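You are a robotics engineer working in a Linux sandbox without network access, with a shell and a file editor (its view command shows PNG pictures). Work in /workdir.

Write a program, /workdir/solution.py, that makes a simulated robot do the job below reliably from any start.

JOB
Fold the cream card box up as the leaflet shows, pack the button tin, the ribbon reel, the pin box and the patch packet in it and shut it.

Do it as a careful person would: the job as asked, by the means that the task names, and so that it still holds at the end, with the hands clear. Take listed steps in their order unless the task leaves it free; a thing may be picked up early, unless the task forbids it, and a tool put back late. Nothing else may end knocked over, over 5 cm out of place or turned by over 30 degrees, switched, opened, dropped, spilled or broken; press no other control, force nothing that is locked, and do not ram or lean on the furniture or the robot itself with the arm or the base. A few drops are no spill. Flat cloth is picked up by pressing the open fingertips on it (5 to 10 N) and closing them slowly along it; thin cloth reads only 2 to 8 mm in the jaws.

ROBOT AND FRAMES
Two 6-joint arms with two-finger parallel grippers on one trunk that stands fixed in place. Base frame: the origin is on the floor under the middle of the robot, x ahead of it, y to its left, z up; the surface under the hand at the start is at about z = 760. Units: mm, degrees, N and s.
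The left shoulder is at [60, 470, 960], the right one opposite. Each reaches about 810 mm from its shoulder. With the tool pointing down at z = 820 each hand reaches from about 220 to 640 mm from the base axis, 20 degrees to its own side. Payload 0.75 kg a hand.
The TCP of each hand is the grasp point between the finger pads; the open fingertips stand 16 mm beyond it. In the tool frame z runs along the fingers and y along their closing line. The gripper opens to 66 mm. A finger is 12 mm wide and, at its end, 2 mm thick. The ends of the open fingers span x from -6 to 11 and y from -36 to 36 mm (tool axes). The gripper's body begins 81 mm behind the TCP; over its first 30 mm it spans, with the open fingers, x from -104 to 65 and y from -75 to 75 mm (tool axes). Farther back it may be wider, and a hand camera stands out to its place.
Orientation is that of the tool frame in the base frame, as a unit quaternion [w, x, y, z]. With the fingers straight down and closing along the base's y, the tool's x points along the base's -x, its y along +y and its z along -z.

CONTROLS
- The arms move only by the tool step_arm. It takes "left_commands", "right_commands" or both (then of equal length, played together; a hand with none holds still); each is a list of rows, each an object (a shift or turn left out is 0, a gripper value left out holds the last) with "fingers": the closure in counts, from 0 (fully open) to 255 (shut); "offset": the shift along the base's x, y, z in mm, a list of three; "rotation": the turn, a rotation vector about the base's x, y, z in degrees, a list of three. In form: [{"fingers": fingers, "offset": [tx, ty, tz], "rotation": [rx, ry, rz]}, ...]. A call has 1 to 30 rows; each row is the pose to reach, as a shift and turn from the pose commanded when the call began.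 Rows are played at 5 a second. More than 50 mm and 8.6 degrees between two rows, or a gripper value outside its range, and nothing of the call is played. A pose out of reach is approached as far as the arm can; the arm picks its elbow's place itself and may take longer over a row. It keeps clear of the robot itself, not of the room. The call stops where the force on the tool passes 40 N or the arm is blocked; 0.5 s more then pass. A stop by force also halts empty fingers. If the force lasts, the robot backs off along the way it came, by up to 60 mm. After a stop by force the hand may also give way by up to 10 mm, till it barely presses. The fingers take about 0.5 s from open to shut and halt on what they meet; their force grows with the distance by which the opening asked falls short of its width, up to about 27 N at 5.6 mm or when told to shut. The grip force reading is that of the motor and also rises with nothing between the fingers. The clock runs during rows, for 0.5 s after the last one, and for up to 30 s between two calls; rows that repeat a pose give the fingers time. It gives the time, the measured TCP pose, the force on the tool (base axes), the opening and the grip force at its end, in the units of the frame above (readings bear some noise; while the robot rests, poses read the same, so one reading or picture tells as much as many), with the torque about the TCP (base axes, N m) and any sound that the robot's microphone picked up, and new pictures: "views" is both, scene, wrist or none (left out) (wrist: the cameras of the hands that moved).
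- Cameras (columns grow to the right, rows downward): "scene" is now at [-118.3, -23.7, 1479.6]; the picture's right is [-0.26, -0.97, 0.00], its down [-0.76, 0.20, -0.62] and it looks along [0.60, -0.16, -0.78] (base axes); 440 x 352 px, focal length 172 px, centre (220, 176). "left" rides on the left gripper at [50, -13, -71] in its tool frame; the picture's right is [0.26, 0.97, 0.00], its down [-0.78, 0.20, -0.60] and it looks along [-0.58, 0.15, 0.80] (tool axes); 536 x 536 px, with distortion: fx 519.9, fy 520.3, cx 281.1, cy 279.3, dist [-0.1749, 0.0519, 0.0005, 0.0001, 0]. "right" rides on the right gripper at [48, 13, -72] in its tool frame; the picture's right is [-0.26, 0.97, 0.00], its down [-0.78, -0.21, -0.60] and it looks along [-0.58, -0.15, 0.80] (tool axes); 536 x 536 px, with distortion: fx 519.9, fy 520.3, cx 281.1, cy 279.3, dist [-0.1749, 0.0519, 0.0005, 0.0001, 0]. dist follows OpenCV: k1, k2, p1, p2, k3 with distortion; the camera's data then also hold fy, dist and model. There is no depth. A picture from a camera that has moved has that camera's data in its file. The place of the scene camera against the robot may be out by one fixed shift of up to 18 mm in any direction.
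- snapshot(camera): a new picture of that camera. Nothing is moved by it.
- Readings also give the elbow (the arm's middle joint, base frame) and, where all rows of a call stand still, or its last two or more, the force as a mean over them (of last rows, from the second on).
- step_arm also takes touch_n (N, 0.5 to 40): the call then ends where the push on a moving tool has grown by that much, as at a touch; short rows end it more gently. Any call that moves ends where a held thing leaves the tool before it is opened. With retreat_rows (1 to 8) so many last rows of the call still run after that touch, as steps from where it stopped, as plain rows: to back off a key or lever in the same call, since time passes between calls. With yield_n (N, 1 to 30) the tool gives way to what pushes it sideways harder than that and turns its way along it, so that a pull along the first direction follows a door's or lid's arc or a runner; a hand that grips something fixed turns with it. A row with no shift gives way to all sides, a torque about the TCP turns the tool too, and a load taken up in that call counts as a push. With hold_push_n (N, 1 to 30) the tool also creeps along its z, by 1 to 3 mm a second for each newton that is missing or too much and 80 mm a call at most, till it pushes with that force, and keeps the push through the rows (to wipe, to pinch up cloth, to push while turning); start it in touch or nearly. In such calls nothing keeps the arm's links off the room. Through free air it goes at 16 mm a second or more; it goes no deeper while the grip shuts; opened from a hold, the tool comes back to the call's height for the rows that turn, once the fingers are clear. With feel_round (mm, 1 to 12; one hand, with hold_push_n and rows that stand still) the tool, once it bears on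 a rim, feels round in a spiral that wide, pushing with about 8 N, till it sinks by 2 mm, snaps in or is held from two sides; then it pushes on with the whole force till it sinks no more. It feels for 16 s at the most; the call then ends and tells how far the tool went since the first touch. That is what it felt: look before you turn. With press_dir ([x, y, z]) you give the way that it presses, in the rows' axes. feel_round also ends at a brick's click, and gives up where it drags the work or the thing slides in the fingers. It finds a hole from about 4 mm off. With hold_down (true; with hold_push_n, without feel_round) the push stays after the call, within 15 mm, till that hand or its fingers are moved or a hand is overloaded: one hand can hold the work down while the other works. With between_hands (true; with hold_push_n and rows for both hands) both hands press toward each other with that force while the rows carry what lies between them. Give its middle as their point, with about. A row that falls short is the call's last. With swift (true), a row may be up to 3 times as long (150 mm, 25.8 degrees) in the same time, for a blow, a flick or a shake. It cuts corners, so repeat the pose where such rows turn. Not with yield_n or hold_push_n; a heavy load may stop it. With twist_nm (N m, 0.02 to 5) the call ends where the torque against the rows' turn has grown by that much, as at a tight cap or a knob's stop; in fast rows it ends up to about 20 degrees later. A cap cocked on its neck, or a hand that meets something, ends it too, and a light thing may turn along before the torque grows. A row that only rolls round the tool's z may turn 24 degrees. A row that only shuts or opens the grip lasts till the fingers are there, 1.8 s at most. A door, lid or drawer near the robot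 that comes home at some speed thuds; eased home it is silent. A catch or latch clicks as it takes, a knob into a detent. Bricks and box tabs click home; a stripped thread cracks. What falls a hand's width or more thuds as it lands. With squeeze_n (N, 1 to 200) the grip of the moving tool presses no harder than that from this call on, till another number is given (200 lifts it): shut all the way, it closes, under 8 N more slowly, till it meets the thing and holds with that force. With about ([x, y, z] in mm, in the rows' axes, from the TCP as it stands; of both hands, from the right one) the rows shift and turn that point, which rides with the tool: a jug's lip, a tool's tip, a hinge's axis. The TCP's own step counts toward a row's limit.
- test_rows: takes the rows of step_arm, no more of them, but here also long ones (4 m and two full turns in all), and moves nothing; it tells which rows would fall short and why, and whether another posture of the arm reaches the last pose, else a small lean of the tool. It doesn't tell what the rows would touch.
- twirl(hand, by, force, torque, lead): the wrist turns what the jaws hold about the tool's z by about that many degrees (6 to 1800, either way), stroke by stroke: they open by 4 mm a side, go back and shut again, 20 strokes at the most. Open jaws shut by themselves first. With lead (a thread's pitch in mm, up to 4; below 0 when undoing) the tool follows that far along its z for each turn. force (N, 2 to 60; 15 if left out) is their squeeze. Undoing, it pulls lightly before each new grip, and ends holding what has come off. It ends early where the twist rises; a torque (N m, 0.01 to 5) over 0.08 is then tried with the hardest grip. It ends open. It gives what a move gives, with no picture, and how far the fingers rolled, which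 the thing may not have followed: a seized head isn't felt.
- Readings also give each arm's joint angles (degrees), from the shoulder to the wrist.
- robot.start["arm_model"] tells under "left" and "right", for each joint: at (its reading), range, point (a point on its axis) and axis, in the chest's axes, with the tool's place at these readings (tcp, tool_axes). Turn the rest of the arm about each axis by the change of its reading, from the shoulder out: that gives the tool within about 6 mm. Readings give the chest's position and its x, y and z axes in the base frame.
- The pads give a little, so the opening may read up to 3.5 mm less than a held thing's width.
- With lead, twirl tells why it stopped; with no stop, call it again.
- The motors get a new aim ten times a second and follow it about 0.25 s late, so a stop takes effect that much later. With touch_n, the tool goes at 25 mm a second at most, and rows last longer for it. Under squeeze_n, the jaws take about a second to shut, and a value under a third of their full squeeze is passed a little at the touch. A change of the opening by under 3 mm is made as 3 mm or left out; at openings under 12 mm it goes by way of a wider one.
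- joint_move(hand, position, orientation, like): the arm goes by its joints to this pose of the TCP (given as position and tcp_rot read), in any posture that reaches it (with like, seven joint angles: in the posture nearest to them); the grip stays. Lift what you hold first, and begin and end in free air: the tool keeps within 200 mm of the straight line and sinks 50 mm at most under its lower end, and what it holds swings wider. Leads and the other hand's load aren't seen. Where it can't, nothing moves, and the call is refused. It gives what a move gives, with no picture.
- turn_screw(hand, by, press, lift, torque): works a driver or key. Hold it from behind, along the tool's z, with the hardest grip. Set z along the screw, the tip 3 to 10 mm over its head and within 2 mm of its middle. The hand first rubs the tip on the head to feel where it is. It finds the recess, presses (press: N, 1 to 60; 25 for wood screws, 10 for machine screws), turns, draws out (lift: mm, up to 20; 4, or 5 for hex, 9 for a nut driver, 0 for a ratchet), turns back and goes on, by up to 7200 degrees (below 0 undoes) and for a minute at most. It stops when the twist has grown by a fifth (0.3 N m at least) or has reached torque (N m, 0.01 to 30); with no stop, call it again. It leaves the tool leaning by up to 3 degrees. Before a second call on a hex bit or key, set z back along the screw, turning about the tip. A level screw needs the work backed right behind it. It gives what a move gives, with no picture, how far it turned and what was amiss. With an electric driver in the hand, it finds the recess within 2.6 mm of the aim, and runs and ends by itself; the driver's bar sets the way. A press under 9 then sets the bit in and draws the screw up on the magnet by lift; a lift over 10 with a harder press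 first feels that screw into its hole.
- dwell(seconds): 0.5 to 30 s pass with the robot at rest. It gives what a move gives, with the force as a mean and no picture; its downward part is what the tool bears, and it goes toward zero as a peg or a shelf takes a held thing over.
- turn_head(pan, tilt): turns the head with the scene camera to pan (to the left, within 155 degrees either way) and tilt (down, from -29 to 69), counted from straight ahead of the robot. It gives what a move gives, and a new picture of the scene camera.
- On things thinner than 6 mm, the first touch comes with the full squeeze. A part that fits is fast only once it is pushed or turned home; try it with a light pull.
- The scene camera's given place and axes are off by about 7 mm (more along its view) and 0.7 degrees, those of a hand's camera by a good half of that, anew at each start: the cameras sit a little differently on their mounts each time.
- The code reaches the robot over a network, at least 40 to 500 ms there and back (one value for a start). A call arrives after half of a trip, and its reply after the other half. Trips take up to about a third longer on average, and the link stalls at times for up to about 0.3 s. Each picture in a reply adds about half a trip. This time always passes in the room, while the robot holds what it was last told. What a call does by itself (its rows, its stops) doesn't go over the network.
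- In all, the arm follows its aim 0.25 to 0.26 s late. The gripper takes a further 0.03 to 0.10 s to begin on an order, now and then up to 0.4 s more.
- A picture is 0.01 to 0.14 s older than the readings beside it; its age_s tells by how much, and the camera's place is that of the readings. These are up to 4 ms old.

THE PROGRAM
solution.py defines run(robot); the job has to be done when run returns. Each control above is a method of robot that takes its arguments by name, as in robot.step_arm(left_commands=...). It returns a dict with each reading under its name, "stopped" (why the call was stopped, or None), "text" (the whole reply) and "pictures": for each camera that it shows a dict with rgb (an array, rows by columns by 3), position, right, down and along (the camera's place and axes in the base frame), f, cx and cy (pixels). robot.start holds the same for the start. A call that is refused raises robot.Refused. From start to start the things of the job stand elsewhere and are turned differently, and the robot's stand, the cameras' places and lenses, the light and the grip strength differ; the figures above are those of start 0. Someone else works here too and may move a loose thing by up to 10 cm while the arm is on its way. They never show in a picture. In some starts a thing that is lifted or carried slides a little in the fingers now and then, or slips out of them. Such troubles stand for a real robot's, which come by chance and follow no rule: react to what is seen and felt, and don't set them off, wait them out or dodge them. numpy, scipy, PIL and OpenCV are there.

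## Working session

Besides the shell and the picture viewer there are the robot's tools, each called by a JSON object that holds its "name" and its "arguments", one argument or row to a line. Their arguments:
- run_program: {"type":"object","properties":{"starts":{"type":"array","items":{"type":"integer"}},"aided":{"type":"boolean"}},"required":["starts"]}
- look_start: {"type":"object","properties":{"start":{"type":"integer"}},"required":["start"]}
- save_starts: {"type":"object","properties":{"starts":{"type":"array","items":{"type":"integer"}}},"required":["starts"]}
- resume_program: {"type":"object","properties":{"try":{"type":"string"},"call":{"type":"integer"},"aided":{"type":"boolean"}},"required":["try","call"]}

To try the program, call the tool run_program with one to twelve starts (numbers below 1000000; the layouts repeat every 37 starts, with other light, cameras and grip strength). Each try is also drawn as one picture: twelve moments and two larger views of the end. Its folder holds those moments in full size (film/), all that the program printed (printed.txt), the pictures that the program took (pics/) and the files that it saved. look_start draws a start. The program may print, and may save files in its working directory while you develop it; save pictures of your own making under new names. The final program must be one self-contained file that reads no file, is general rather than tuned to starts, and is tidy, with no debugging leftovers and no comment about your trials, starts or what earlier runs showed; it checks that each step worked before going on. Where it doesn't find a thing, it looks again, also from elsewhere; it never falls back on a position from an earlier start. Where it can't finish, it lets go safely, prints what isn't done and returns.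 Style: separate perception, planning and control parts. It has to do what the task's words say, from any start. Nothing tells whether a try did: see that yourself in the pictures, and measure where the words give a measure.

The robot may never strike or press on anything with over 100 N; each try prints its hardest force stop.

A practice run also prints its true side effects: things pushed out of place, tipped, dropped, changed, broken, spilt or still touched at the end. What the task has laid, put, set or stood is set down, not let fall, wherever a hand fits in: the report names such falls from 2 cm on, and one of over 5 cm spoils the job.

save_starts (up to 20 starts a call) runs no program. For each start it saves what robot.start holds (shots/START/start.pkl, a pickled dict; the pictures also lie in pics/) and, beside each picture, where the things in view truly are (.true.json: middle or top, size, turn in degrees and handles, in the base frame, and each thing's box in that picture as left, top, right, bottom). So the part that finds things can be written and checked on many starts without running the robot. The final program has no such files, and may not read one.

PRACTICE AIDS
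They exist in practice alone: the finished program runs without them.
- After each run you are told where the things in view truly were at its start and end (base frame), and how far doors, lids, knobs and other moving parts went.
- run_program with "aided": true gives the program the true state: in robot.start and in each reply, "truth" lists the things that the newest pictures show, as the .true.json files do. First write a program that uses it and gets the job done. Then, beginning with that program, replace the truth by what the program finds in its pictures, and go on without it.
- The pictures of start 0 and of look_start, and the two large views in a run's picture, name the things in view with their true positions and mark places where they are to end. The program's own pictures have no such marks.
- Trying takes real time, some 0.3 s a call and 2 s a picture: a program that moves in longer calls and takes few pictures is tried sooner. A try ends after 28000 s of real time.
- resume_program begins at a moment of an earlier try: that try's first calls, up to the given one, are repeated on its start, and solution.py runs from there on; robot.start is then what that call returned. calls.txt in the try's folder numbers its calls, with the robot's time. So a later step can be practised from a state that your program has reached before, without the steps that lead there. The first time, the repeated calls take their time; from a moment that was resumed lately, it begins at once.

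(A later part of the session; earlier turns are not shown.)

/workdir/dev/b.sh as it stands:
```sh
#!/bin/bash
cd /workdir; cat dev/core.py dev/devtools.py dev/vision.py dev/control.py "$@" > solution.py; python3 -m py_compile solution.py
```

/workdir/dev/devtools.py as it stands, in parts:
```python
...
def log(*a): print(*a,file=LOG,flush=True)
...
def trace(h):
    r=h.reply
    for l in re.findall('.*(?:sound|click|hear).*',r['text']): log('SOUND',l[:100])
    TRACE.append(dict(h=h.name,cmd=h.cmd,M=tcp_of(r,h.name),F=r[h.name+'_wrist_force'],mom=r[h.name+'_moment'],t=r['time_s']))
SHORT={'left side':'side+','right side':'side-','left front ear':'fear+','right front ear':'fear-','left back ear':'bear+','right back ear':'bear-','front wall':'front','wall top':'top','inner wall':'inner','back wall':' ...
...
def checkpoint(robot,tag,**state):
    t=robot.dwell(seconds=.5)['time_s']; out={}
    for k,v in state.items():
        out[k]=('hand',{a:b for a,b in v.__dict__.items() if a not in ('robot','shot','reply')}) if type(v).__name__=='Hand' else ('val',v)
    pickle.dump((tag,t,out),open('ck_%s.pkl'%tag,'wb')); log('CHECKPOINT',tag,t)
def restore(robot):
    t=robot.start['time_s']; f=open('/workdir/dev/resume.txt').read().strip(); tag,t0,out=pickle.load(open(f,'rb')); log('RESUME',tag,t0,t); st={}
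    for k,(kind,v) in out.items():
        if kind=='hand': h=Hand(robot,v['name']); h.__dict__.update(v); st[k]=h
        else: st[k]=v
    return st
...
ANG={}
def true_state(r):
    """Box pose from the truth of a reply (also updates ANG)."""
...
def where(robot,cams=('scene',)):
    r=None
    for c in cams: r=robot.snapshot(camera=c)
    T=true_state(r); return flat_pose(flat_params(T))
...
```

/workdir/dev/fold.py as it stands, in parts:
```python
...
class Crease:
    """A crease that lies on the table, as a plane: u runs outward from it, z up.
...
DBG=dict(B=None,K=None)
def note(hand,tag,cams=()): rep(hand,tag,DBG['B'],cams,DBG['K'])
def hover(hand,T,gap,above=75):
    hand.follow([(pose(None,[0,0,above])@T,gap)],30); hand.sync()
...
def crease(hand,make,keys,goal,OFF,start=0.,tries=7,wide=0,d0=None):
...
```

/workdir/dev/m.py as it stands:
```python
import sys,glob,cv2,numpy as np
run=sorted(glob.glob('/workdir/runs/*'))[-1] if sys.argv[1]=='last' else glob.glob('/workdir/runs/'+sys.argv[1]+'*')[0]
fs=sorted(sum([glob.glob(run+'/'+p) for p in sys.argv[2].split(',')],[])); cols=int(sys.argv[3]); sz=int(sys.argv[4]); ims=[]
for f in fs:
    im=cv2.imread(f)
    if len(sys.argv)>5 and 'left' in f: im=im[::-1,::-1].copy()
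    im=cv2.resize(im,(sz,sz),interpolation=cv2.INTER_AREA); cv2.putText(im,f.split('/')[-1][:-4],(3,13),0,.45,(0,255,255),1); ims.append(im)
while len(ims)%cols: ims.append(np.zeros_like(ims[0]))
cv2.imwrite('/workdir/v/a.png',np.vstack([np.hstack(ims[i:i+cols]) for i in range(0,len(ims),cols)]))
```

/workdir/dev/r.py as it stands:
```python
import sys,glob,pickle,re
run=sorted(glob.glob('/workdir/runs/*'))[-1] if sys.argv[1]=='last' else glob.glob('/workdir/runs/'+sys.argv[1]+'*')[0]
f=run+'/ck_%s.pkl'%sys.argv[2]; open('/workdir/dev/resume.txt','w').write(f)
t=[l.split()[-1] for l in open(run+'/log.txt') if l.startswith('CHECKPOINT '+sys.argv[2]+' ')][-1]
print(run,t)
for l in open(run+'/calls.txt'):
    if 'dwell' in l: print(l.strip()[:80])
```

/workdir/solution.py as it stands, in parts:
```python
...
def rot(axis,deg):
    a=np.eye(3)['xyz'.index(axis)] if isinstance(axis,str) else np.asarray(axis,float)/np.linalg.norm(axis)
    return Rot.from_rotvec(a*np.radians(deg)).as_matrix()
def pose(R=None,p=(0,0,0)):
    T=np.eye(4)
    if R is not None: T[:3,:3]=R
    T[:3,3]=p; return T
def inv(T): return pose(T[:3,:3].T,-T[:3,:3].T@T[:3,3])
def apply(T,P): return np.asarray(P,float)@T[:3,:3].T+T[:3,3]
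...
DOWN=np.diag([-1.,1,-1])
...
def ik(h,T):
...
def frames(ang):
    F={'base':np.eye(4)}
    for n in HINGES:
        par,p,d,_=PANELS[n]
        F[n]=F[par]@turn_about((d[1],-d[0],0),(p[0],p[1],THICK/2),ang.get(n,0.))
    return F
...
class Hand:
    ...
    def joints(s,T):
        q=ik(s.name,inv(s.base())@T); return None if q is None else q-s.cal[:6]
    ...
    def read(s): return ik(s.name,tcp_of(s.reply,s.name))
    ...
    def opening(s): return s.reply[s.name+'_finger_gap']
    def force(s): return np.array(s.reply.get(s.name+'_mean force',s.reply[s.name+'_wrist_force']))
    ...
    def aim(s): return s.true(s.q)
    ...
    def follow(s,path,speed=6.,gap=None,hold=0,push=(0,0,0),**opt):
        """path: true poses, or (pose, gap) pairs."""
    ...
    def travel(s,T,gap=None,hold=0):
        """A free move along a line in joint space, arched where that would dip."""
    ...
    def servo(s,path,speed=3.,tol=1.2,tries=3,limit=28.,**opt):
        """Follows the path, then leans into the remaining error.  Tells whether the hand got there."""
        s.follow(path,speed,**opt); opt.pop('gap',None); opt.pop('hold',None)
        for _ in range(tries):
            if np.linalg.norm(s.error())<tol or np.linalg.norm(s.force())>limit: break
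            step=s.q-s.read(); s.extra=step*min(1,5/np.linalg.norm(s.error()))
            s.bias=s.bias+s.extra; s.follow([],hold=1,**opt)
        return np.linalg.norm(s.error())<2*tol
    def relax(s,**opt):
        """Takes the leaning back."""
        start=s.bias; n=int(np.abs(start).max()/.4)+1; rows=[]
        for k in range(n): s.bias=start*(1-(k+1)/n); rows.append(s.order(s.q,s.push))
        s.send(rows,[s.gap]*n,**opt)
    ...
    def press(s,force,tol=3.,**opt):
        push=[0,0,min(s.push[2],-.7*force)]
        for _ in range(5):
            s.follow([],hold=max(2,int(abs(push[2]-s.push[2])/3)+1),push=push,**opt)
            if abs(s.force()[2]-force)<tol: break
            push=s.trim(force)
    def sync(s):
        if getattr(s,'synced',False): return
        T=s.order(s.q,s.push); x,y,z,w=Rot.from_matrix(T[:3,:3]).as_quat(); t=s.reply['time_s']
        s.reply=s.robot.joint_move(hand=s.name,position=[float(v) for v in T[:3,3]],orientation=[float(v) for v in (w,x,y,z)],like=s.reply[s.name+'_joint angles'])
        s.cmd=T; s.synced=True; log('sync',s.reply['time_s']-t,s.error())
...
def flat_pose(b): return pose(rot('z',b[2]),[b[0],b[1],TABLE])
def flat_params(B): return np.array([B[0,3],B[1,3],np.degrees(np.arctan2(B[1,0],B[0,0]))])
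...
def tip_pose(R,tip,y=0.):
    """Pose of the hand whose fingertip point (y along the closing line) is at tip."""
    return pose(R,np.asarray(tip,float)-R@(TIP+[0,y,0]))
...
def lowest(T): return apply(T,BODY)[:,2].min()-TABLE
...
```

{"name": "resume_program", "arguments": {
  "try": "038_start19",
  "call": 417,
  "aided": true
}}

```text
start 19: the program ran to its end; ended at 900 s after 203 calls; force stops 0; side effects: none; picture: runs/041_start19/film.png
truly, at the start (base frame, mm): cream card box middle [395.0, -300.0, 761.0], turned 180.0 degrees; button tin middle [425.0, 136.0, 774.0], turned -106.0 degrees; cream card box inside top [395.0, -302.0, 763.0], turned 180.0 degrees; ribbon reel middle [319.0, 77.0, 774.0], turned -106.0 degrees; pin box middle [402.0, 53.0, 773.0], turned -106.0 degrees; patch packet middle [342.0, 160.0, 774.0], turned -106.0 degrees; cream card box left side middle [517.0, -300.0, 761.0], turned to -0.0 degrees (shut 90.0, open 0.0); cream card box front wall middle [395.0, -183.0, 761.0], turned to -0.0 degrees (shut 90.0, open 0.0); cream card box back wall middle [395.0, -418.0, 761.0], turned to -0.0 degrees (shut 90.0, open 0.0); cream card box left front ear middle [517.0, -183.0, 761.0], turned to -0.0 degrees (shut 90.0, open 0.0); cream card box wall top middle [395.0, -154.0, 761.0], turned to 0.0 degrees (shut 90.0, open 0.0); cream card box left back ear middle [517.0, -417.0, 761.0], turned to 0.0 degrees (shut 90.0, open 0.0); cream card box right side middle [273.0, -300.0, 761.0], turned to 0.0 degrees (shut 90.0, open 0.0); leaflet middle [673.0, -370.0, 893.0], turned -97.0 degrees; cream card box inner wall middle [395.0, -126.0, 761.0], turned to 0.0 degrees (shut 90.0, open 0.0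); wooden tray middle [372.0, 107.0, 766.0], turned -106.0 degrees
truly, at the end (base frame, mm): cream card box middle [391.0, -220.0, 762.0], turned 172.0 degrees; button tin middle [425.0, 136.0, 774.0], turned -106.0 degrees; cream card box inside top [391.0, -221.0, 763.0], turned 172.0 degrees; ribbon reel middle [319.0, 77.0, 774.0], turned -106.0 degrees; pin box middle [402.0, 53.0, 773.0], turned -106.0 degrees; patch packet middle [342.0, 160.0, 774.0], turned -106.0 degrees; cream card box right lid wing middle [247.0, -434.0, 762.0], turned to 0.1 degrees (shut 90.0, open 0.0); cream card box right back ear middle [309.0, -304.0, 787.0], turned to 75.1 degrees (shut 90.0, open 0.0); cream card box lid middle [359.0, -447.0, 761.0], turned to 0.0 degrees (shut 90.0, open 0.0); cream card box lid flap middle [346.0, -538.0, 782.0], turned to 73.2 degrees (shut 90.0, open 0.0); cream card box back wall middle [374.0, -336.0, 761.0], turned to -0.0 degrees (shut 90.0, open 0.0); cream card box left lid wing middle [456.0, -464.0, 780.0], turned to 69.3 degrees (shut 90.0, open 0.0); cream card box left back ear middle [446.0, -323.0, 787.0], turned to 75.9 degrees (shut 90.0, open 0.0); wooden tray middle [372.0, 107.0, 766.0], turned -106.0 degrees; cream card box right side middle [295.0, -206.0, 787.0], turned to 89.0 degrees (shut 90.0, open 0.0); cream card box left side middle [487.0, -233.0, 787.0], turned to 89.0 degrees (shut 90.0, open 0.0)
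truly, parts that move: cream card box left side turns from 90 (shut) to 0 (open) degrees: -0 at the start, -0 to 89 on the way, 89 at the end; cream card box front wall turns from 90 (shut) to 0 (open) degrees: -0 at the start, -0 to 90.5 on the way, 89.5 at the end; cream card box back wall turns from 90 (shut) to 0 (open) degrees: -0 at the start, -1.1 to 0.1 on the way, -0 at the end; cream card box left front ear turns from 90 (shut) to 0 (open) degrees: -0 at the start, -0 to -0 on the way, -0 at the end; cream card box wall top turns from 90 (shut) to 0 (open) degrees: 0 at the start, 0 to 85.8 on the way, 85.7 at the end; cream card box left back ear turns from 90 (shut) to 0 (open) degrees: 0 at the start, 0 to 76.1 on the way, 75.9 at the end; cream card box right side turns from 90 (shut) to 0 (open) degrees: 0 at the start, 0 to 89 on the way, 89 at the end; cream card box inner wall turns from 90 (shut) to 0 (open) degrees: 0 at the start, 0 to 120.7 on the way, 93.4 at the end
```

```bash
cd /workdir; cat runs/041_start19/log.txt | cut -c1-240; python3 dev/m.py last 'd*.jpg' 2 536
```

```text
RESUME clamp 551.0 588.9
[ 347.7 -275.4   -4.3]
sync 0.8999999999999773 [-1.4 -1.7 -1.3]
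[ 387.7 -245.5   -7. ]
[ 400.  -236.6   -7.2]
dragged [10.1 -40.2 112.9] [1.4 25.1 112.8] F [-1.1 -0.5 -2.1] g65.9/0.0 (-5.8 2.8 -0.0|0.1 0.0 0.5) top=85.7 inner=93.4 front=89.5 side+=89.0 fear-=89.6 side-=89.0 bear+=76.1
--- ['flap']
STOP stopped in row 10 (right hand): the held thing left the tool
STOP stopped in row 1 (right hand): the held thing left the tool;
d16 | 1 g-0.7 N27 P+2 | 14 g-0.9 N19 P+1 | 39 g-1.7 N20 P+2 | 24 g-6.6 N18 P+3 => got None rest 21.3 moved [ 3.8 15.8 -0.5]
d23 | 21 g+1.7 N25 P+2 | 46 g-0.3 N24 P+0 | 70 g-0.3 N25 P-0 | 90 g-0.2 N29 P+0 => got 91 rest 44.6 moved [-0.2  0.1 -0.2]
d34 | 71 g+1.7 N17 P+0 | 99 g-1.5 N27 P+1 | 118 g-2.2 N29 P+2 | 138 g-1.8 N26 P+3 => got 135 rest 73.2 moved [-0.4 -1.2  0. ]
--- ['wing+']
sync 0.8999999999999773 [2.9 1.5 1.2]
d15 | 0 g-1.8 N20 P+8 | 14 g-0.9 N17 P+9 | 40 g-1.7 N23 P+8 | 59 g-2.7 N19 P+8 => got 55 rest 27.2 moved [-3.  -0.8 -0.2]
d24 | 28 g+0.2 N21 P+5 | 53 g-0.6 N22 P+5 | 76 g+0.1 N23 P+1 | 97 g-1.3 N19 P+7 | 118 g-1.8 N27 P+6 | 132 g-0.1 N21 P+7 => got 135 rest 69.3 moved [-3.9  0.  -0.5]
--- ['wing-']
d15 | 0 g-21.1 N-0 P+1 | 0 g-4.1 N-1 P+1 | 0 g-2.6 N-2 P+2 | 0 g-3.4 N0 P+2 => got 55 rest 0.1 moved [ 0.1 -0.  -0. ]
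d15 | 0 g-19.5 N-1 P+1 | 0 g-3.6 N-0 P+1 | 0 g-2.1 N0 P+1 | 0 g-2.8 N-0 P+2 => got 55 rest 0.1 moved [0. 0. 0.]
d15 | 0 g-19.6 N-0 P+1 | 0 g-3.8 N0 P+2 | 0 g-2.3 N-0 P+2 | 0 g-3.0 N-1 P+2 => got 55 rest 0.1 moved [0. 0. 0.]
d15 | 0 g-25.8 N-0 P+1 | 0 g-3.8 N-0 P+2 | 0 g-2.3 N0 P+1 | 0 g-3.0 N-1 P+2 => got 55 rest 0.1 moved [0. 0. 0.]
d15 | 0 g-16.8 N-0 P-0 | 0 g-3.8 N-1 P+2 | 0 g-2.3 N-0 P+3 | 0 g-3.0 N-0 P+2 => got 55 rest 0.1 moved [0. 0. 0.]
creased [-49.1 -226.9 197.3] [-105.8 -226.1 163.3] F [0.3 0.9 -2.0] g66.1/0.0 (-6.0 2.7 0.2|0.2 -0.0 0.5) 
CHECKPOINT wings 899.7
```

View /workdir/v/a.png

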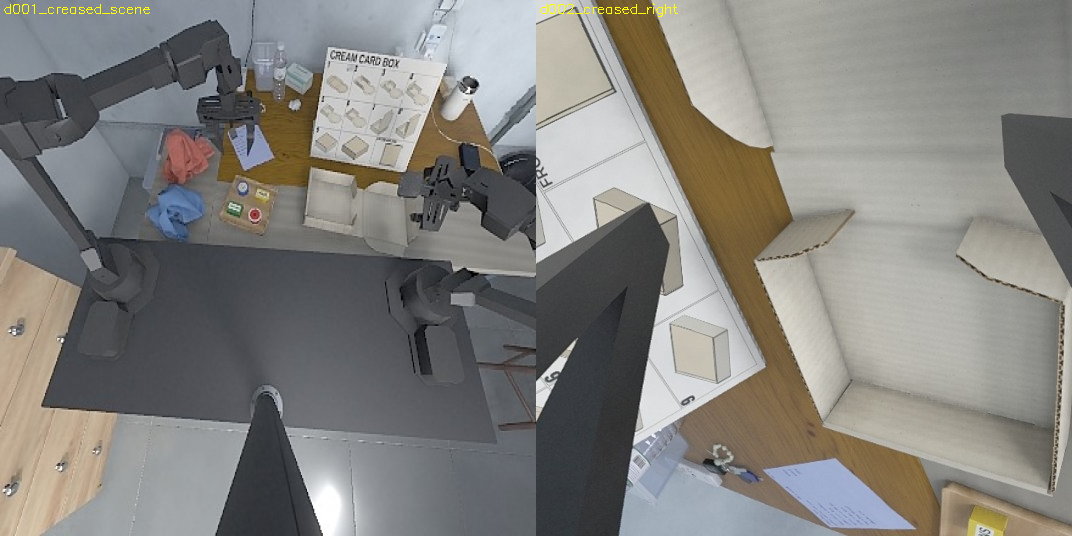

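```bash
cd /workdir; python3 - <<'E'
s=open('dev/devtools.py').read()
s=s.replace("""    TRACE.append(""","""    for l in re.findall('.*(?:fell short|falls short|out of reach|clear of).*',r['text'])[:1]: log('SHORT',l[:140])
    TRACE.append(""")
open('dev/devtools.py','w').write(s)
E
cat > dev/lid.py <<'E'
def fresh(robot,old):
    h=Hand(robot,old.name); h.cal=old.cal; h.calibrated=True; h.gap=h.opening(); return h
def grip_side(B,sx,y,z,lean=0.,turn=90):
    """Jaws across a side wall; the hand leans toward the front by lean."""
    return tip_pose(B[:3,:3]@rot('x',-lean)@rot('z',turn)@DOWN,apply(B,[sx*96.8,y,z]))
def shift_box(hand,B,goal,sx=1,y=0,turn=90):
    T=grip_side(B,sx,y,34,0,turn); hover(hand,T,30,60); hand.follow([T],8); hand.follow([],gap=0,hold=5,squeeze_n=25)
    G=goal@inv(B)@T; up=pose(None,[0,0,3]); hand.follow([up@T,up@G],8); hand.servo([G],2); hand.relax()
    hand.follow([],gap=30,hold=3); hand.follow([pose(None,[0,0,80])@G],15)
def flap_grip(B,b1,b2,f,turn=0,depth=13):
    F=B@frames(dict(back=b1,lid=b2,flap=f))['flap']
    return tip_pose(F[:3,:3]@rot('x',90)@rot('z',turn)@DOWN,apply(F,[0,-358.6+depth,1.5]))
E
cat > dev/e14.py <<'E'
def run(robot):
    st=restore(robot); R,L,OFF=fresh(robot,st['R']),st['L'],st['OFF']
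    R.travel(pose(rot('z',90)@DOWN,[400,-300,950]),66); R.sync()
    B=OFF@where(robot,('right','scene')); DBG['K']=None
    shift_box(R,B,flat_pose([400,-235,5]),-1); B=OFF@where(robot,('right','scene')); log(flat_params(B))
    crease(R,lambda B:Crease(B,'wing-'),['wing-'],135,OFF,tries=3)
    if ANG['wing-']<40: return
    checkpoint(robot,'wings',R=R,L=L,OFF=OFF)
    B=OFF@where(robot,('right','scene')); shift_box(R,B,flat_pose([385,-235,0]),-1); DBG['B']=B=OFF@where(robot,('right','scene')); log(flat_params(B))
    DBG['K']=['back','lid','flap','wing+','wing-','bear+','bear-']
    R.travel(pose(None,[0,0,80])@flap_grip(B,0,0,73),30)
    T=grip_side(B,-1,35,32,40,-90); log('left',L.joints(T))
    L.travel(T@pose(None,[0,0,-70]),30); L.sync(); L.servo([T],8); L.follow([],gap=0,hold=5,squeeze_n=27); L.press(12); note(L,'anchor',('left',))
    R.sync(); R.servo([flap_grip(B,0,0,73)],8); R.follow([],gap=0,hold=5,squeeze_n=27); note(R,'pinch')
    checkpoint(robot,'pinch',R=R,L=L,OFF=OFF,B=B)
    for b1,b2,f in ((8,0,70),(16,0,68),(26,0,65),(40,0,60),(55,0,55),(70,0,50),(85,0,45),(100,0,40),(100,10,35),(100,20,30),(90,25,35),(70,25,45)):
        R.follow([flap_grip(B,b1,b2,f)],10); robot.snapshot(camera='scene'); note(R,'%d/%d/%d'%(b1,b2,f),('scene',))
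    R.follow([],gap=40,hold=3); R.follow([R.aim@pose(None,[0,0,-60])],10); note(R,'free',('scene','right'))
E
dev/b.sh dev/fold.py dev/lid.py dev/e14.py; python3 dev/r.py 041 wings | tail -1
cat > /tmp/t.py <<'E'
import os; os.chdir('/tmp')
exec(open('/workdir/solution.py').read())
B=flat_pose([385,-235,0])
for a in ((0,0,73),(55,0,55),(100,0,40),(100,20,30)):
    T=flap_grip(B,*a); print(T[:3,3],T[:3,2],ik('right',T))
print(ik('left',grip_side(B,-1,35,32,40,-90)),grip_side(B,-1,35,32,40,-90)[:3,:3])
E
python3 /tmp/t.py
```

```text
620 899.7 s dwell
[ 387.9 -564.5  805.8] [ 0.   0.3 -1. ] [-25.   20.6 117.4  19.9  51.1 -38.8]
[ 387.9 -439.4  988.9] [ 0.  -0.3 -0.9] [ 16.8  -0.9 107.2 -19.4  80.3  21.2]
[ 387.9 -252.  1012.4] [ 0.  -0.8 -0.6] [ 48.5  29.5  70.3 -34.8 117.2  42.8]
[ 387.9 -190.9  985.2] [ 0.  -0.9 -0.5] [ 54.1  47.2  49.4 -41.3 129.7  40.8]
[-66.8  62.1  44.9 -24.3  37.9  37.8] [[-0.   1.   0. ]
 [ 0.8  0.  -0.6]
 [-0.6 -0.  -0.8]]
```

```bash
cd /workdir; sed -i 's/(85,0,45),(100,0,40),(100,10,35),(100,20,30),(90,25,35),(70,25,45)/(85,0,42),(100,0,35),(100,10,27),(100,20,20),(90,25,25),(70,25,40),(50,25,55)/' dev/e14.py; dev/b.sh dev/fold.py dev/lid.py dev/e14.py
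```

```text
(no output)
```

{"name": "resume_program", "arguments": {
  "try": "041_start19",
  "call": 620,
  "aided": true
}}

```text
start 19: the program ran to its end; ended at 1051 s after 121 calls; force stops 0; side effects: kit right side is still touched; picture: runs/042_start19/film.png
truly, at the start (base frame, mm): cream card box middle [395.0, -300.0, 761.0], turned 180.0 degrees; button tin middle [425.0, 136.0, 774.0], turned -106.0 degrees; cream card box inside top [395.0, -302.0, 763.0], turned 180.0 degrees; ribbon reel middle [319.0, 77.0, 774.0], turned -106.0 degrees; pin box middle [402.0, 53.0, 773.0], turned -106.0 degrees; patch packet middle [342.0, 160.0, 774.0], turned -106.0 degrees; cream card box left side middle [517.0, -300.0, 761.0], turned to -0.0 degrees (shut 90.0, open 0.0); cream card box front wall middle [395.0, -183.0, 761.0], turned to -0.0 degrees (shut 90.0, open 0.0); cream card box back wall middle [395.0, -418.0, 761.0], turned to -0.0 degrees (shut 90.0, open 0.0); cream card box left front ear middle [517.0, -183.0, 761.0], turned to -0.0 degrees (shut 90.0, open 0.0); cream card box wall top middle [395.0, -154.0, 761.0], turned to 0.0 degrees (shut 90.0, open 0.0); cream card box left back ear middle [517.0, -417.0, 761.0], turned to 0.0 degrees (shut 90.0, open 0.0); cream card box right side middle [273.0, -300.0, 761.0], turned to 0.0 degrees (shut 90.0, open 0.0); leaflet middle [673.0, -370.0, 893.0], turned -97.0 degrees; cream card box inner wall middle [395.0, -126.0, 761.0], turned to 0.0 degrees (shut 90.0, open 0.0); wooden tray middle [372.0, 107.0, 766.0], turned -106.0 degrees
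truly, at the end (base frame, mm): cream card box middle [376.0, -232.0, 761.0], turned -179.0 degrees; cream card box inside top [376.0, -233.0, 763.0], turned -179.0 degrees; ribbon reel middle [319.0, 77.0, 774.0], turned -106.0 degrees; patch packet middle [342.0, 160.0, 774.0], turned -106.0 degrees; cream card box right side middle [279.0, -232.0, 787.0], turned to 90.0 degrees (shut 90.0, open 0.0); cream card box right front ear middle [308.0, -144.0, 787.0], turned to 89.6 degrees (shut 90.0, open 0.0); cream card box inner wall middle [375.0, -147.0, 788.0], turned to 98.1 degrees (shut 90.0, open 0.0); cream card box wall top middle [375.0, -143.0, 813.0], turned to 81.0 degrees (shut 90.0, open 0.0); cream card box front wall middle [375.0, -140.0, 787.0], turned to 89.5 degrees (shut 90.0, open 0.0); cream card box right back ear middle [308.0, -325.0, 787.0], turned to 80.4 degrees (shut 90.0, open 0.0); cream card box back wall middle [377.0, -348.0, 768.0], turned to 14.0 degrees (shut 90.0, open 0.0); cream card box lid flap middle [378.0, -485.0, 924.0], turned to 48.5 degrees (shut 90.0, open 0.0); cream card box left side middle [473.0, -231.0, 787.0], turned to 88.6 degrees (shut 90.0, open 0.0); cream card box left back ear middle [446.0, -326.0, 788.0], turned to 76.9 degrees (shut 90.0, open 0.0); cream card box lid middle [378.0, -430.0, 839.0], turned to 34.4 degrees (shut 90.0, open 0.0); cream card box left lid wing middle [477.0, -418.0, 854.0], turned to 69.2 degrees (shut 90.0, open 0.0)
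truly, parts that move: cream card box left side turns from 90 (shut) to 0 (open) degrees: -0 at the start, -0 to 89 on the way, 88.6 at the end; cream card box front wall turns from 90 (shut) to 0 (open) degrees: -0 at the start, -0 to 89.5 on the way, 89.5 at the end; cream card box back wall turns from 90 (shut) to 0 (open) degrees: -0 at the start, -0.4 to 47.8 on the way, 14 at the end; cream card box left front ear turns from 90 (shut) to 0 (open) degrees: -0 at the start, -0 to 89.6 on the way, 89.6 at the end; cream card box wall top turns from 90 (shut) to 0 (open) degrees: 0 at the start, 0 to 85.8 on the way, 81 at the end; cream card box left back ear turns from 90 (shut) to 0 (open) degrees: 0 at the start, 0 to 76.9 on the way, 76.9 at the end; cream card box right side turns from 90 (shut) to 0 (open) degrees: 0 at the start, 0 to 90 on the way, 90 at the end; cream card box inner wall turns from 90 (shut) to 0 (open) degrees: 0 at the start, 0 to 98.1 on the way, 98.1 at the end
```

```bash
cd /workdir; cat $(ls -d runs/* | tail -1)/log.txt | cut -c1-220; python3 dev/m.py last 'd*.jpg' 5 300
```

```text
RESUME wings 899.7 899.7
sync 0.8999999999999773 [-0.5  1.3 -0.8]
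[ 399.9 -237.     4.7]
--- ['wing-']
d15 | 0 g-3.6 N19 P+1 | 14 g-0.9 N22 P+4 | 40 g-1.9 N27 P+6 | 60 g-2.8 N27 P+7 => got 55 rest 26.7 moved [-0.7  0.2 -0. ]
d24 | 27 g-0.7 N19 P-1 | 52 g-0.6 N24 P+1 | 78 g-0.9 N29 P+4 | 99 g-2.0 N28 P+4 | 117 g-2.5 N26 P+7 | 133 g-1.8 N25 P+8 => got 135 rest 75.6 moved [ 1.5 -0.1 -0.1]
CHECKPOINT wings 972.2
[ 383.8 -235.     0.4]
left [-67.5  60.3  49.  -24.4  34.7  35.4]
sync 0.8999999999999773 [-2.  -2.4  1.7]
anchor [-99.9 35.5 30.1] [-97.9 35.5 30.1] F [2.6 -2.9 11.5] g2.0/32.5 (-6.9 3.3 -0.2|0.0 0.0 0.8) bear+=75.9 bear-=75.1 wing-=75.6 flap=73.1 wing+=69.2
pinch [-0.1 -325.6 28.3] [-0.1 -323.7 28.9] F [0.2 -0.5 4.2] g2.0/32.9 (-7.0 3.4 0.2|-0.0 -0.2 0.6) bear+=75.9 bear-=75.0 wing-=75.6 flap=72.3 wing+=69.2
CHECKPOINT pinch 1016.6
8/0/70 [-0.4 -320.4 61.1] [-0.4 -318.6 61.5] F [1.5 0.3 -2.4] g1.8/32.8 (-7.2 3.5 -0.2|-0.0 0.1 0.6) bear+=75.9 bear-=75.0 wing-=75.6 lid=4.2 flap=69.0 wing+=69.2
16/0/68 [-1.0 -310.7 92.1] [-1.0 -308.9 92.3] F [0.6 -0.8 -1.7] g1.8/33.0 (-7.2 3.5 -0.2|-0.0 0.1 0.6) bear+=75.9 bear-=75.0 wing-=75.6 lid=8.0 flap=66.3 wing+=69.2
26/0/65 [-0.8 -292.3 127.9] [-0.8 -290.5 127.8] F [0.8 -0.1 -3.9] g1.8/33.1 (-7.1 3.5 0.3|-0.1 -0.1 0.6) bear+=75.9 bear-=75.5 wing-=75.6 lid=15.9 flap=61.5 wing+=69.2
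40/0/60 [-1.7 -254.5 171.6] [-1.7 -252.7 171.3] F [0.7 1.9 -6.1] g1.8/33.1 (-7.7 2.9 0.0|-0.1 0.1 0.4) bear+=75.9 bear-=76.0 wing-=75.6 lid=32.9 flap=51.4 wing+=69.2
55/0/55 [-2.2 -207.7 209.7] [-2.2 -206.0 209.1] F [-2.7 0.5 -5.9] g1.8/32.9 (-7.4 1.2 4.3|-2.5 -0.3 0.3) bear+=75.9 bear-=76.8 wing-=75.6 lid=46.2 flap=44.7 wing+=69.2
70/0/50 [-1.5 -153.7 235.0] [-1.5 -152.1 234.2] F [-3.5 -1.7 -6.4] g1.8/33.1 (-6.7 -0.5 8.3|-5.1 -0.0 0.3) bear+=75.9 bear-=77.8 wing-=75.6 lid=58.6 flap=38.2 wing+=69.2
85/0/42 [-0.4 -96.3 245.7] [-0.4 -94.8 244.6] F [-2.3 -4.4 -7.6] g1.8/32.6 (-6.0 -1.4 12.7|-7.9 -0.0 0.6) bear+=75.9 bear-=79.0 wing-=75.6 lid=70.6 flap=27.7 wing+=69.2
100/0/35 [1.9 -37.8 240.5] [1.8 -36.5 239.2] F [-1.9 -7.0 -5.5] g1.8/33.0 (-3.6 -0.1 16.6|-10.2 -0.4 1.7) bear+=75.9 bear-=80.9 wing-=75.6 lid=80.3 flap=19.4 wing+=69.2
100/10/27 [1.2 -5.7 234.2] [1.2 -4.5 232.8] F [-3.3 -5.1 -2.2] g1.8/33.1 (-3.4 0.4 16.6|-10.2 -0.5 2.0) bear+=75.9 bear-=84.7 back=37.8 wing-=74.9 lid=77.2 flap=12.3 wing+=69.2
100/20/20 [1.1 22.6 219.7] [1.1 23.8 218.4] F [-3.4 -6.9 -3.1] g1.8/32.5 (-3.3 0.4 16.0|-9.9 -0.2 2.0) bear+=75.9 bear-=86.1 back=47.8 wing-=70.7 lid=76.3 flap=6.5 wing+=69.2
90/25/25 [0.4 2.9 229.9] [0.4 4.1 228.5] F [3.7 4.9 -0.3] g1.8/32.5 (-3.5 0.5 15.4|-9.3 -0.6 1.9) bear+=75.9 bear-=85.9 back=43.5 wing-=70.7 lid=74.2 flap=13.2 wing+=69.2
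70/25/40 [0.0 -74.2 244.0] [0.0 -72.9 242.7] F [2.8 2.2 0.2] g1.8/32.8 (-4.5 2.0 10.4|-5.9 -0.6 1.8) bear+=75.9 bear-=85.0 back=43.5 wing-=70.7 lid=63.9 flap=32.4 wing+=69.2
50/25/55 [-0.9 -150.3 231.0] [-0.9 -148.9 229.8] F [3.8 2.1 0.3] g1.8/32.7 (-5.5 3.3 6.8|-3.2 -0.9 1.4) bear+=75.9 bear-=84.3 back=43.5 wing-=70.7 lid=50.6 flap=50.6 wing+=69.2
free [-0.9 -127.0 287.9] [-0.9 -96.6 262.2] F [-2.7 -2.1 -1.8] g39.8/0.1 (-7.8 3.5 0.0|0.0 -0.0 0.1) bear+=76.9 bear-=80.4 back=14.0 wing-=70.7 lid=34.4 flap=48.5 wing+=69.2
```

View /workdir/v/a.png

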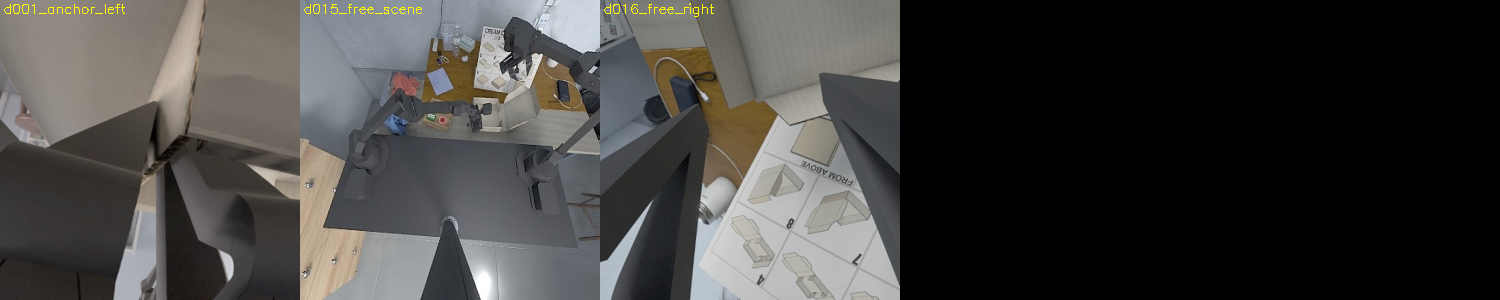

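```bash
cd /workdir; cat >> dev/lid.py <<'E'
def lid_push(B,b1,b2,direction,s=150,x=0,out=0.):
    F=B@frames(dict(back=b1,lid=b2))['lid']
    return tip_pose(B[:3,:3]@rot('x',90-direction)@DOWN,apply(F,[x,-142.7-s,-out]))
E
cat > dev/e15.py <<'E'
def run(robot):
    st=restore(robot); R,L,OFF,B=st['R'],st['L'],st['OFF'],st['B']; DBG['B']=B
    DBG['K']=['back','lid','flap','wing+','wing-','bear+','bear-']
    L.press(26); note(L,'anchor')
    for part in (((2,8,70),(4,18,68),(5,35,62),(5,55,55)),((5,75,48),(5,95,38),(5,105,32)),((20,92,28),),((35,80,25),),((50,65,25),),((70,48,22),),((88,32,20),),((100,22,18),),((100,5,30),(70,30,40),(50,45,45))):
        R.follow([flap_grip(B,*a) for a in part],10); note(R,'%d/%d/%d'%part[-1],('scene',))
    R.follow([],gap=40,hold=3); R.follow([R.aim@pose(None,[0,0,-60])],10); note(R,'free',('right','scene'))
    checkpoint(robot,'raised',R=R,L=L,OFF=OFF,B=B)
E
dev/b.sh dev/fold.py dev/lid.py dev/e15.py; python3 dev/r.py 042 pinch | tail -2
```

```text
670 972.2 s dwell
698 1016.6 s dwell
```

{"name": "resume_program", "arguments": {
  "try": "042_start19",
  "call": 698,
  "aided": true
}}

```text
start 19: the program ran to its end; ended at 1049 s after 26 calls; force stops 1, the hardest at 43 N; side effects: kit right side is still touched; picture: runs/043_start19/film.png
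truly, at the start (base frame, mm): cream card box middle [395.0, -300.0, 761.0], turned 180.0 degrees; button tin middle [425.0, 136.0, 774.0], turned -106.0 degrees; cream card box inside top [395.0, -302.0, 763.0], turned 180.0 degrees; ribbon reel middle [319.0, 77.0, 774.0], turned -106.0 degrees; pin box middle [402.0, 53.0, 773.0], turned -106.0 degrees; patch packet middle [342.0, 160.0, 774.0], turned -106.0 degrees; cream card box left side middle [517.0, -300.0, 761.0], turned to -0.0 degrees (shut 90.0, open 0.0); cream card box front wall middle [395.0, -183.0, 761.0], turned to -0.0 degrees (shut 90.0, open 0.0); cream card box back wall middle [395.0, -418.0, 761.0], turned to -0.0 degrees (shut 90.0, open 0.0); cream card box left front ear middle [517.0, -183.0, 761.0], turned to -0.0 degrees (shut 90.0, open 0.0); cream card box wall top middle [395.0, -154.0, 761.0], turned to 0.0 degrees (shut 90.0, open 0.0); cream card box left back ear middle [517.0, -417.0, 761.0], turned to 0.0 degrees (shut 90.0, open 0.0); cream card box right side middle [273.0, -300.0, 761.0], turned to 0.0 degrees (shut 90.0, open 0.0); leaflet middle [673.0, -370.0, 893.0], turned -97.0 degrees; cream card box inner wall middle [395.0, -126.0, 761.0], turned to 0.0 degrees (shut 90.0, open 0.0); wooden tray middle [372.0, 107.0, 766.0], turned -106.0 degrees
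truly, at the end (base frame, mm): cream card box middle [382.0, -230.0, 780.0], turned -178.0 degrees; button tin middle [425.0, 136.0, 774.0], turned -106.0 degrees; cream card box inside top [382.0, -231.0, 781.0], turned -178.0 degrees; ribbon reel middle [319.0, 77.0, 774.0], turned -106.0 degrees; pin box middle [402.0, 53.0, 773.0], turned -106.0 degrees; patch packet middle [342.0, 160.0, 774.0], turned -106.0 degrees; cream card box right side middle [286.0, -229.0, 805.0], turned to 90.9 degrees (shut 90.0, open 0.0); cream card box lid flap middle [390.0, -424.0, 996.0], turned to 40.1 degrees (shut 90.0, open 0.0); cream card box back wall middle [387.0, -344.0, 806.0], turned to 8.0 degrees (shut 90.0, open 0.0); cream card box left side middle [479.0, -221.0, 805.0], turned to 88.3 degrees (shut 90.0, open 0.0); cream card box lid middle [389.0, -399.0, 895.0], turned to 49.1 degrees (shut 90.0, open 0.0); cream card box left back ear middle [455.0, -314.0, 824.0], turned to 77.1 degrees (shut 90.0, open 0.0); cream card box right lid wing middle [290.0, -387.0, 905.0], turned to 72.3 degrees (shut 90.0, open 0.0); cream card box left lid wing middle [487.0, -379.0, 905.0], turned to 69.2 degrees (shut 90.0, open 0.0); wooden tray middle [372.0, 107.0, 766.0], turned -106.0 degrees; leaflet middle [673.0, -370.0, 893.0], turned -97.0 degrees
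truly, parts that move: cream card box left side turns from 90 (shut) to 0 (open) degrees: -0 at the start, -0 to 89 on the way, 88.3 at the end; cream card box front wall turns from 90 (shut) to 0 (open) degrees: -0 at the start, -0 to 89.7 on the way, 89.7 at the end; cream card box back wall turns from 90 (shut) to 0 (open) degrees: -0 at the start, -0.4 to 8 on the way, 8 at the end; cream card box left front ear turns from 90 (shut) to 0 (open) degrees: -0 at the start, -0 to 89.9 on the way, 89.9 at the end; cream card box wall top turns from 90 (shut) to 0 (open) degrees: 0 at the start, 0 to 85.7 on the way, 74.8 at the end; cream card box left back ear turns from 90 (shut) to 0 (open) degrees: 0 at the start, 0 to 77.1 on the way, 77.1 at the end; cream card box right side turns from 90 (shut) to 0 (open) degrees: 0 at the start, 0 to 91.5 on the way, 90.9 at the end; cream card box inner wall turns from 90 (shut) to 0 (open) degrees: 0 at the start, 0 to 104.1 on the way, 104.1 at the end
```

```bash
cd /workdir; cat $(ls -d runs/* | tail -1)/log.txt | cut -c1-220; python3 dev/m.py last 'd*scene.jpg' 5 300
```

```text
RESUME pinch 1016.6 1016.6
anchor [-100.1 36.2 30.0] [-98.1 36.2 30.0] F [1.7 -4.8 23.9] g2.0/32.4 (-7.1 3.9 0.1|-0.0 -0.2 0.7) flap=72.5 wing+=69.2 wing-=75.6 bear-=75.0
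5/55/55 [-0.7 -222.4 182.7] [-0.7 -220.6 181.9] F [-3.0 -2.2 -0.5] g2.0/32.5 (-7.3 4.2 -0.3|0.1 0.1 0.7) flap=58.9 lid=47.2 wing+=69.2 wing-=75.6 bear-=75.3
5/105/32 [-1.2 -60.3 187.0] [-1.2 -59.2 185.6] F [-3.4 -3.4 -0.2] g1.8/32.9 (-7.3 4.3 -0.3|0.0 0.1 0.7) flap=33.5 lid=104.5 wing+=69.2 wing-=75.6 bear-=75.3
20/92/28 [-0.9 -53.5 194.7] [-0.9 -52.4 193.3] F [-0.8 -2.6 -7.8] g1.8/33.1 (-7.3 4.4 0.2|-0.0 0.0 0.6) flap=28.1 lid=96.7 wing+=69.2 wing-=75.6 bear-=75.7
35/80/25 [0.1 -43.1 201.2] [0.0 -41.8 199.7] F [-4.3 -8.3 -8.8] g2.0/33.2 (-2.1 10.8 4.2|-0.6 -1.6 4.2) flap=26.6 lid=95.3 wing+=69.2 wing-=75.6 bear-=76.4
50/65/25 [1.2 -36.0 209.4] [1.2 -34.7 207.9] F [-4.6 -9.3 -10.1] g2.0/33.0 (-0.3 13.0 7.6|-2.4 -2.1 5.4) flap=25.2 lid=92.6 wing+=69.2 wing-=75.6 bear-=77.3
70/48/22 [2.9 -14.8 214.7] [2.9 -13.6 213.1] F [-3.2 -10.9 -10.8] g2.0/33.0 (0.8 14.3 11.7|-5.7 -1.7 6.1) flap=19.5 lid=92.2 wing+=69.2 wing-=74.3 bear-=78.7
STOP stopped in row 3 (left hand): the force on the tool passed i
88/32/20 [5.4 -0.1 212.4] [5.4 1.2 210.8] F [1.9 2.4 0.6] g2.0/33.6 (1.5 13.9 13.1|-7.5 -1.1 5.9) flap=15.6 lid=95.3 wing+=69.2 wing-=72.4 bear-=80.0
100/22/18 [4.9 23.2 224.2] [4.9 24.5 222.7] F [-3.9 -9.5 -4.4] g2.0/33.2 (9.5 13.9 25.1|-13.2 -3.0 6.5) flap=6.1 lid=94.4 wing+=69.2 wing-=72.4 bear-=80.9
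50/45/45 [1.0 -87.1 245.3] [1.0 -85.8 243.8] F [2.8 3.5 1.1] g2.0/33.4 (-1.5 5.8 20.7|-11.4 -1.7 2.4) flap=40.0 lid=83.5 wing+=69.2 wing-=72.3 bear-=80.4
free [-0.8 -53.4 294.2] [0.2 -27.0 264.1] F [-2.9 -4.0 -1.1] g40.0/0.1 (-1.9 4.9 18.2|-11.4 -0.2 2.1) flap=40.1 lid=49.1 wing+=69.2 wing-=72.3 bear-=80.4 back=8.0 bear+=77.1
CHECKPOINT raised 1048.7
```

```bash
cd /workdir; cat >> dev/lid.py <<'E'
def lid_span(B,b1,b2,s0=14,gap=66,lift=0.,out=0.):
    """Both fingertips on the lid's outer face, one by its crease."""
    F=B@frames(dict(back=b1,lid=b2))['lid']
    return tip_pose(F[:3,:3]@rot('x',180+lift)@rot('z',180)@DOWN,apply(F,[0,-142.7-s0,-out]),-gap/2)
E
cat > dev/e15.py <<'E'
def run(robot):
    st=restore(robot); R,L,OFF,B=st['R'],st['L'],st['OFF'],st['B']; DBG['B']=B
    DBG['K']=['back','lid','flap','wing+','wing-','bear+','bear-']
    L.press(17); note(L,'anchor')
    for part,hold in ((((8,0,70),(16,0,68),(26,0,65)),0),(((40,0,60),(55,0,55)),15),(((70,0,50),),15),(((85,0,42),),20),(((100,0,35),),20),(((100,5,30),),20),(((105,8,22),),10)):
        R.follow([flap_grip(B,*a) for a in part],10,hold=hold); true_state(robot.snapshot(camera='right')); note(R,'%d/%d/%d'%part[-1],('scene',)); log('   L',L.robot.dwell(seconds=.5)['left_wrist_force'])
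    R.follow([flap_grip(B,*a) for a in ((70,20,40),(50,25,50))],10)
    R.follow([],gap=40,hold=3); R.follow([R.aim@pose(None,[0,0,-60])],10); note(R,'free',('right','scene'))
    checkpoint(robot,'raised',R=R,L=L,OFF=OFF,B=B)
E
dev/b.sh dev/fold.py dev/lid.py dev/e15.py; python3 dev/r.py 042 pinch | tail -1
```

```text
698 1016.6 s dwell
```

{"name": "resume_program", "arguments": {
  "try": "042_start19",
  "call": 698,
  "aided": true
}}

```text
start 19: the program ran to its end; ended at 1076 s after 36 calls; force stops 0; side effects: kit right side is still touched; picture: runs/044_start19/film.png
truly, at the start (base frame, mm): cream card box middle [395.0, -300.0, 761.0], turned 180.0 degrees; button tin middle [425.0, 136.0, 774.0], turned -106.0 degrees; cream card box inside top [395.0, -302.0, 763.0], turned 180.0 degrees; ribbon reel middle [319.0, 77.0, 774.0], turned -106.0 degrees; pin box middle [402.0, 53.0, 773.0], turned -106.0 degrees; patch packet middle [342.0, 160.0, 774.0], turned -106.0 degrees; cream card box left side middle [517.0, -300.0, 761.0], turned to -0.0 degrees (shut 90.0, open 0.0); cream card box front wall middle [395.0, -183.0, 761.0], turned to -0.0 degrees (shut 90.0, open 0.0); cream card box back wall middle [395.0, -418.0, 761.0], turned to -0.0 degrees (shut 90.0, open 0.0); cream card box left front ear middle [517.0, -183.0, 761.0], turned to -0.0 degrees (shut 90.0, open 0.0); cream card box wall top middle [395.0, -154.0, 761.0], turned to 0.0 degrees (shut 90.0, open 0.0); cream card box left back ear middle [517.0, -417.0, 761.0], turned to 0.0 degrees (shut 90.0, open 0.0); cream card box right side middle [273.0, -300.0, 761.0], turned to 0.0 degrees (shut 90.0, open 0.0); leaflet middle [673.0, -370.0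, 893.0], turned -97.0 degrees; cream card box inner wall middle [395.0, -126.0, 761.0], turned to 0.0 degrees (shut 90.0, open 0.0); wooden tray middle [372.0, 107.0, 766.0], turned -106.0 degrees
truly, at the end (base frame, mm): cream card box middle [377.0, -229.0, 761.0], turned -178.0 degrees; cream card box inside top [377.0, -231.0, 763.0], turned -178.0 degrees; ribbon reel middle [319.0, 77.0, 774.0], turned -106.0 degrees; patch packet middle [342.0, 160.0, 774.0], turned -106.0 degrees; cream card box right side middle [281.0, -231.0, 787.0], turned to 89.9 degrees (shut 90.0, open 0.0); cream card box right front ear middle [308.0, -142.0, 787.0], turned to 89.6 degrees (shut 90.0, open 0.0); cream card box inner wall middle [375.0, -144.0, 788.0], turned to 97.4 degrees (shut 90.0, open 0.0); cream card box wall top middle [375.0, -140.0, 813.0], turned to 81.7 degrees (shut 90.0, open 0.0); cream card box front wall middle [375.0, -137.0, 787.0], turned to 89.5 degrees (shut 90.0, open 0.0); cream card box lid flap middle [383.0, -427.0, 968.0], turned to 49.8 degrees (shut 90.0, open 0.0); cream card box right back ear middle [312.0, -321.0, 787.0], turned to 86.0 degrees (shut 90.0, open 0.0); cream card box back wall middle [380.0, -341.0, 777.0], turned to 37.9 degrees (shut 90.0, open 0.0); cream card box lid middle [382.0, -398.0, 871.0], turned to 26.3 degrees (shut 90.0, open 0.0); cream card box left side middle [474.0, -226.0, 787.0], turned to 88.7 degrees (shut 90.0, open 0.0); cream card box right lid wing middle [285.0, -385.0, 882.0], turned to 75.6 degrees (shut 90.0, open 0.0); cream card box left lid wing middle [481.0, -380.0, 882.0], turned to 69.2 degrees (shut 90.0, open 0.0)
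truly, parts that move: cream card box left side turns from 90 (shut) to 0 (open) degrees: -0 at the start, -0 to 88.9 on the way, 88.7 at the end; cream card box front wall turns from 90 (shut) to 0 (open) degrees: -0 at the start, -0 to 89.5 on the way, 89.5 at the end; cream card box back wall turns from 90 (shut) to 0 (open) degrees: -0 at the start, -0 to 84.1 on the way, 37.9 at the end; cream card box left front ear turns from 90 (shut) to 0 (open) degrees: -0 at the start, -0 to -0 on the way, -0 at the end; cream card box wall top turns from 90 (shut) to 0 (open) degrees: 0 at the start, 0 to 85.6 on the way, 81.7 at the end; cream card box left back ear turns from 90 (shut) to 0 (open) degrees: 0 at the start, 0 to 0 on the way, 0 at the end; cream card box right side turns from 90 (shut) to 0 (open) degrees: 0 at the start, 0 to 89.9 on the way, 89.9 at the end; cream card box inner wall turns from 90 (shut) to 0 (open) degrees: 0 at the start, 0 to 97.4 on the way, 97.4 at the end
```

```bash
cd /workdir; cat $(ls -d runs/* | tail -1)/log.txt | cut -c1-220
```

```text
RESUME pinch 1016.6 1016.6
anchor [-100.1 35.7 30.0] [-98.1 35.7 30.0] F [2.2 -4.7 16.3] g2.0/33.0 (-7.0 3.5 0.1|0.0 -0.2 0.6) flap=72.5 wing+=69.2 wing-=75.6 bear-=75.0
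26/0/65 [-1.5 -292.3 128.3] [-1.5 -290.5 128.2] F [0.4 -0.4 -3.5] g1.8/32.9 (-7.3 3.4 0.3|0.0 -0.2 0.6) flap=61.4 lid=16.2 wing+=69.2 wing-=75.6 bear-=75.4 back=13.5
   L [1.7, -3.6, 17.8]
55/0/55 [-1.7 -206.9 210.0] [-1.7 -205.2 209.4] F [-3.1 0.5 -5.9] g1.8/33.2 (-7.3 2.1 3.7|-2.3 -0.0 0.4) flap=44.7 lid=45.1 wing+=69.2 wing-=75.6 bear-=77.5 back=17.0
   L [0.2, -1.4, 17.8]
70/0/50 [-1.9 -152.5 235.2] [-1.9 -151.0 234.3] F [-2.7 -1.6 -5.7] g1.8/32.9 (-6.6 1.4 7.2|-4.2 -0.3 0.6) flap=39.0 lid=53.9 wing+=69.2 wing-=75.6 bear-=80.3 back=22.7
   L [0.4, 0.9, 18.1]
85/0/42 [-0.6 -95.6 247.4] [-0.6 -94.1 246.3] F [-2.6 -3.0 -3.2] g1.8/32.7 (-6.3 2.7 6.1|-3.5 -0.3 1.0) flap=32.7 lid=47.0 wing+=69.2 wing-=75.6 bear-=85.6 back=44.0
   L [0.1, -1.1, 17.6]
100/0/35 [-0.2 -33.6 242.3] [-0.2 -32.4 241.0] F [-2.7 -4.5 -3.3] g1.8/33.1 (-6.4 3.7 3.7|-2.3 -0.0 1.0) flap=26.4 lid=39.0 wing+=69.2 wing-=75.6 bear-=87.9 back=67.1
   L [0.8, 0.4, 17.4]
100/5/30 [-0.4 -18.6 238.2] [-0.4 -17.3 236.9] F [-3.0 -4.6 -3.4] g1.8/33.3 (-6.4 4.4 2.6|-1.7 -0.1 1.1) flap=23.4 lid=36.1 wing+=69.2 wing-=75.6 bear-=88.5 back=74.0
   L [0.1, 1.1, 17.4]
105/8/22 [-0.5 8.8 229.3] [-0.5 10.1 228.0] F [-3.2 -5.7 -3.6] g1.8/33.4 (-6.4 4.8 1.6|-1.1 0.0 1.1) flap=16.6 lid=33.7 wing+=69.2 wing-=75.6 bear-=89.2 back=83.6
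   L [-0.1, 1.0, 17.8]
free [-0.8 -134.5 291.4] [-1.1 -101.9 268.5] F [-1.5 -1.1 -2.0] g39.8/0.0 (-6.3 6.2 0.0|0.0 -0.0 1.2) flap=49.8 lid=26.3 wing+=69.2 wing-=75.6 bear-=86.0 back=37.9
CHECKPOINT raised 1075.5
```

```bash
cd /workdir; cat > dev/e16.py <<'E'
def run(robot):
    st=restore(robot); R,L,OFF,B=st['R'],st['L'],st['OFF'],st['B']; DBG['B']=B=OFF@where(robot,('right','scene'))
    DBG['K']=['back','lid','flap','wing+','wing-']
    P=lambda b1,b2,d,out=0.: lid_push(B,b1,b2,d,125,0,out)
    R.follow([pose(None,[0,0,40])@R.aim],20,gap=0); R.follow([pose(None,[0,-150,200])@P(38,26,80)],25); R.follow([P(38,26,28,45)],20); R.follow([P(38,26,28,5)],10)
    for b1,b2,d in ((55,28,30),(75,28,35),(92,26,42),(95,32,48),(95,38,50),(95,44,54),(95,50,58),(95,56,62),(95,62,66)):
        R.follow([P(b1,b2,d)],7,hold=3); true_state(robot.snapshot(camera='left')); note(R,'%d/%d'%(b1,b2),('scene',))
        if np.linalg.norm(R.force())>30: break
    note(R,'end',('left','right'))
    checkpoint(robot,'pushed',R=R,L=L,OFF=OFF,B=B)
E
dev/b.sh dev/fold.py dev/lid.py dev/e16.py; python3 dev/r.py 044 raised | tail -1
cat > /tmp/t.py <<'E'
import os; os.chdir('/tmp')
exec(open('/workdir/solution.py').read())
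B=flat_pose([383,-233,1])
P=lambda b1,b2,d,out=0.: lid_push(B,b1,b2,d,125,0,out)
for T in (pose(None,[0,-150,200])@P(38,26,80),P(38,26,28,45),P(38,26,28,5),P(75,28,35),P(95,62,66)):
    print(T[:3,3],T[:3,2],ik('right',T),lowest(T))
E
python3 /tmp/t.py
```

```text
734 1075.5 s dwell
[ 389.2 -573.8 1121.2] [-0.   0.2 -1. ] [-22.8   0.8  77.9   9.5 105.2 -21.6] 338.1667898819728
[ 390.1 -476.1  892.8] [-0.   0.9 -0.5] [-28.7  24.4 113.3  50.2  87.  -54.2] 93.05991018662041
[ 389.5 -440.1  910.4] [-0.   0.9 -0.5] [-23.8  19.8 116.9  53.6  85.  -51.2] 110.5947560581834
[ 387.5 -324.7  942.7] [-0.   0.8 -0.6] [ -3.2   7.9 121.8  59.6  71.3 -35.9] 143.42754046036146
[ 385.5 -212.3  878. ] [-0.   0.4 -0.9] [ 28.3  13.7 112.3  29.9  46.4   7.9] 87.81073409561361
```

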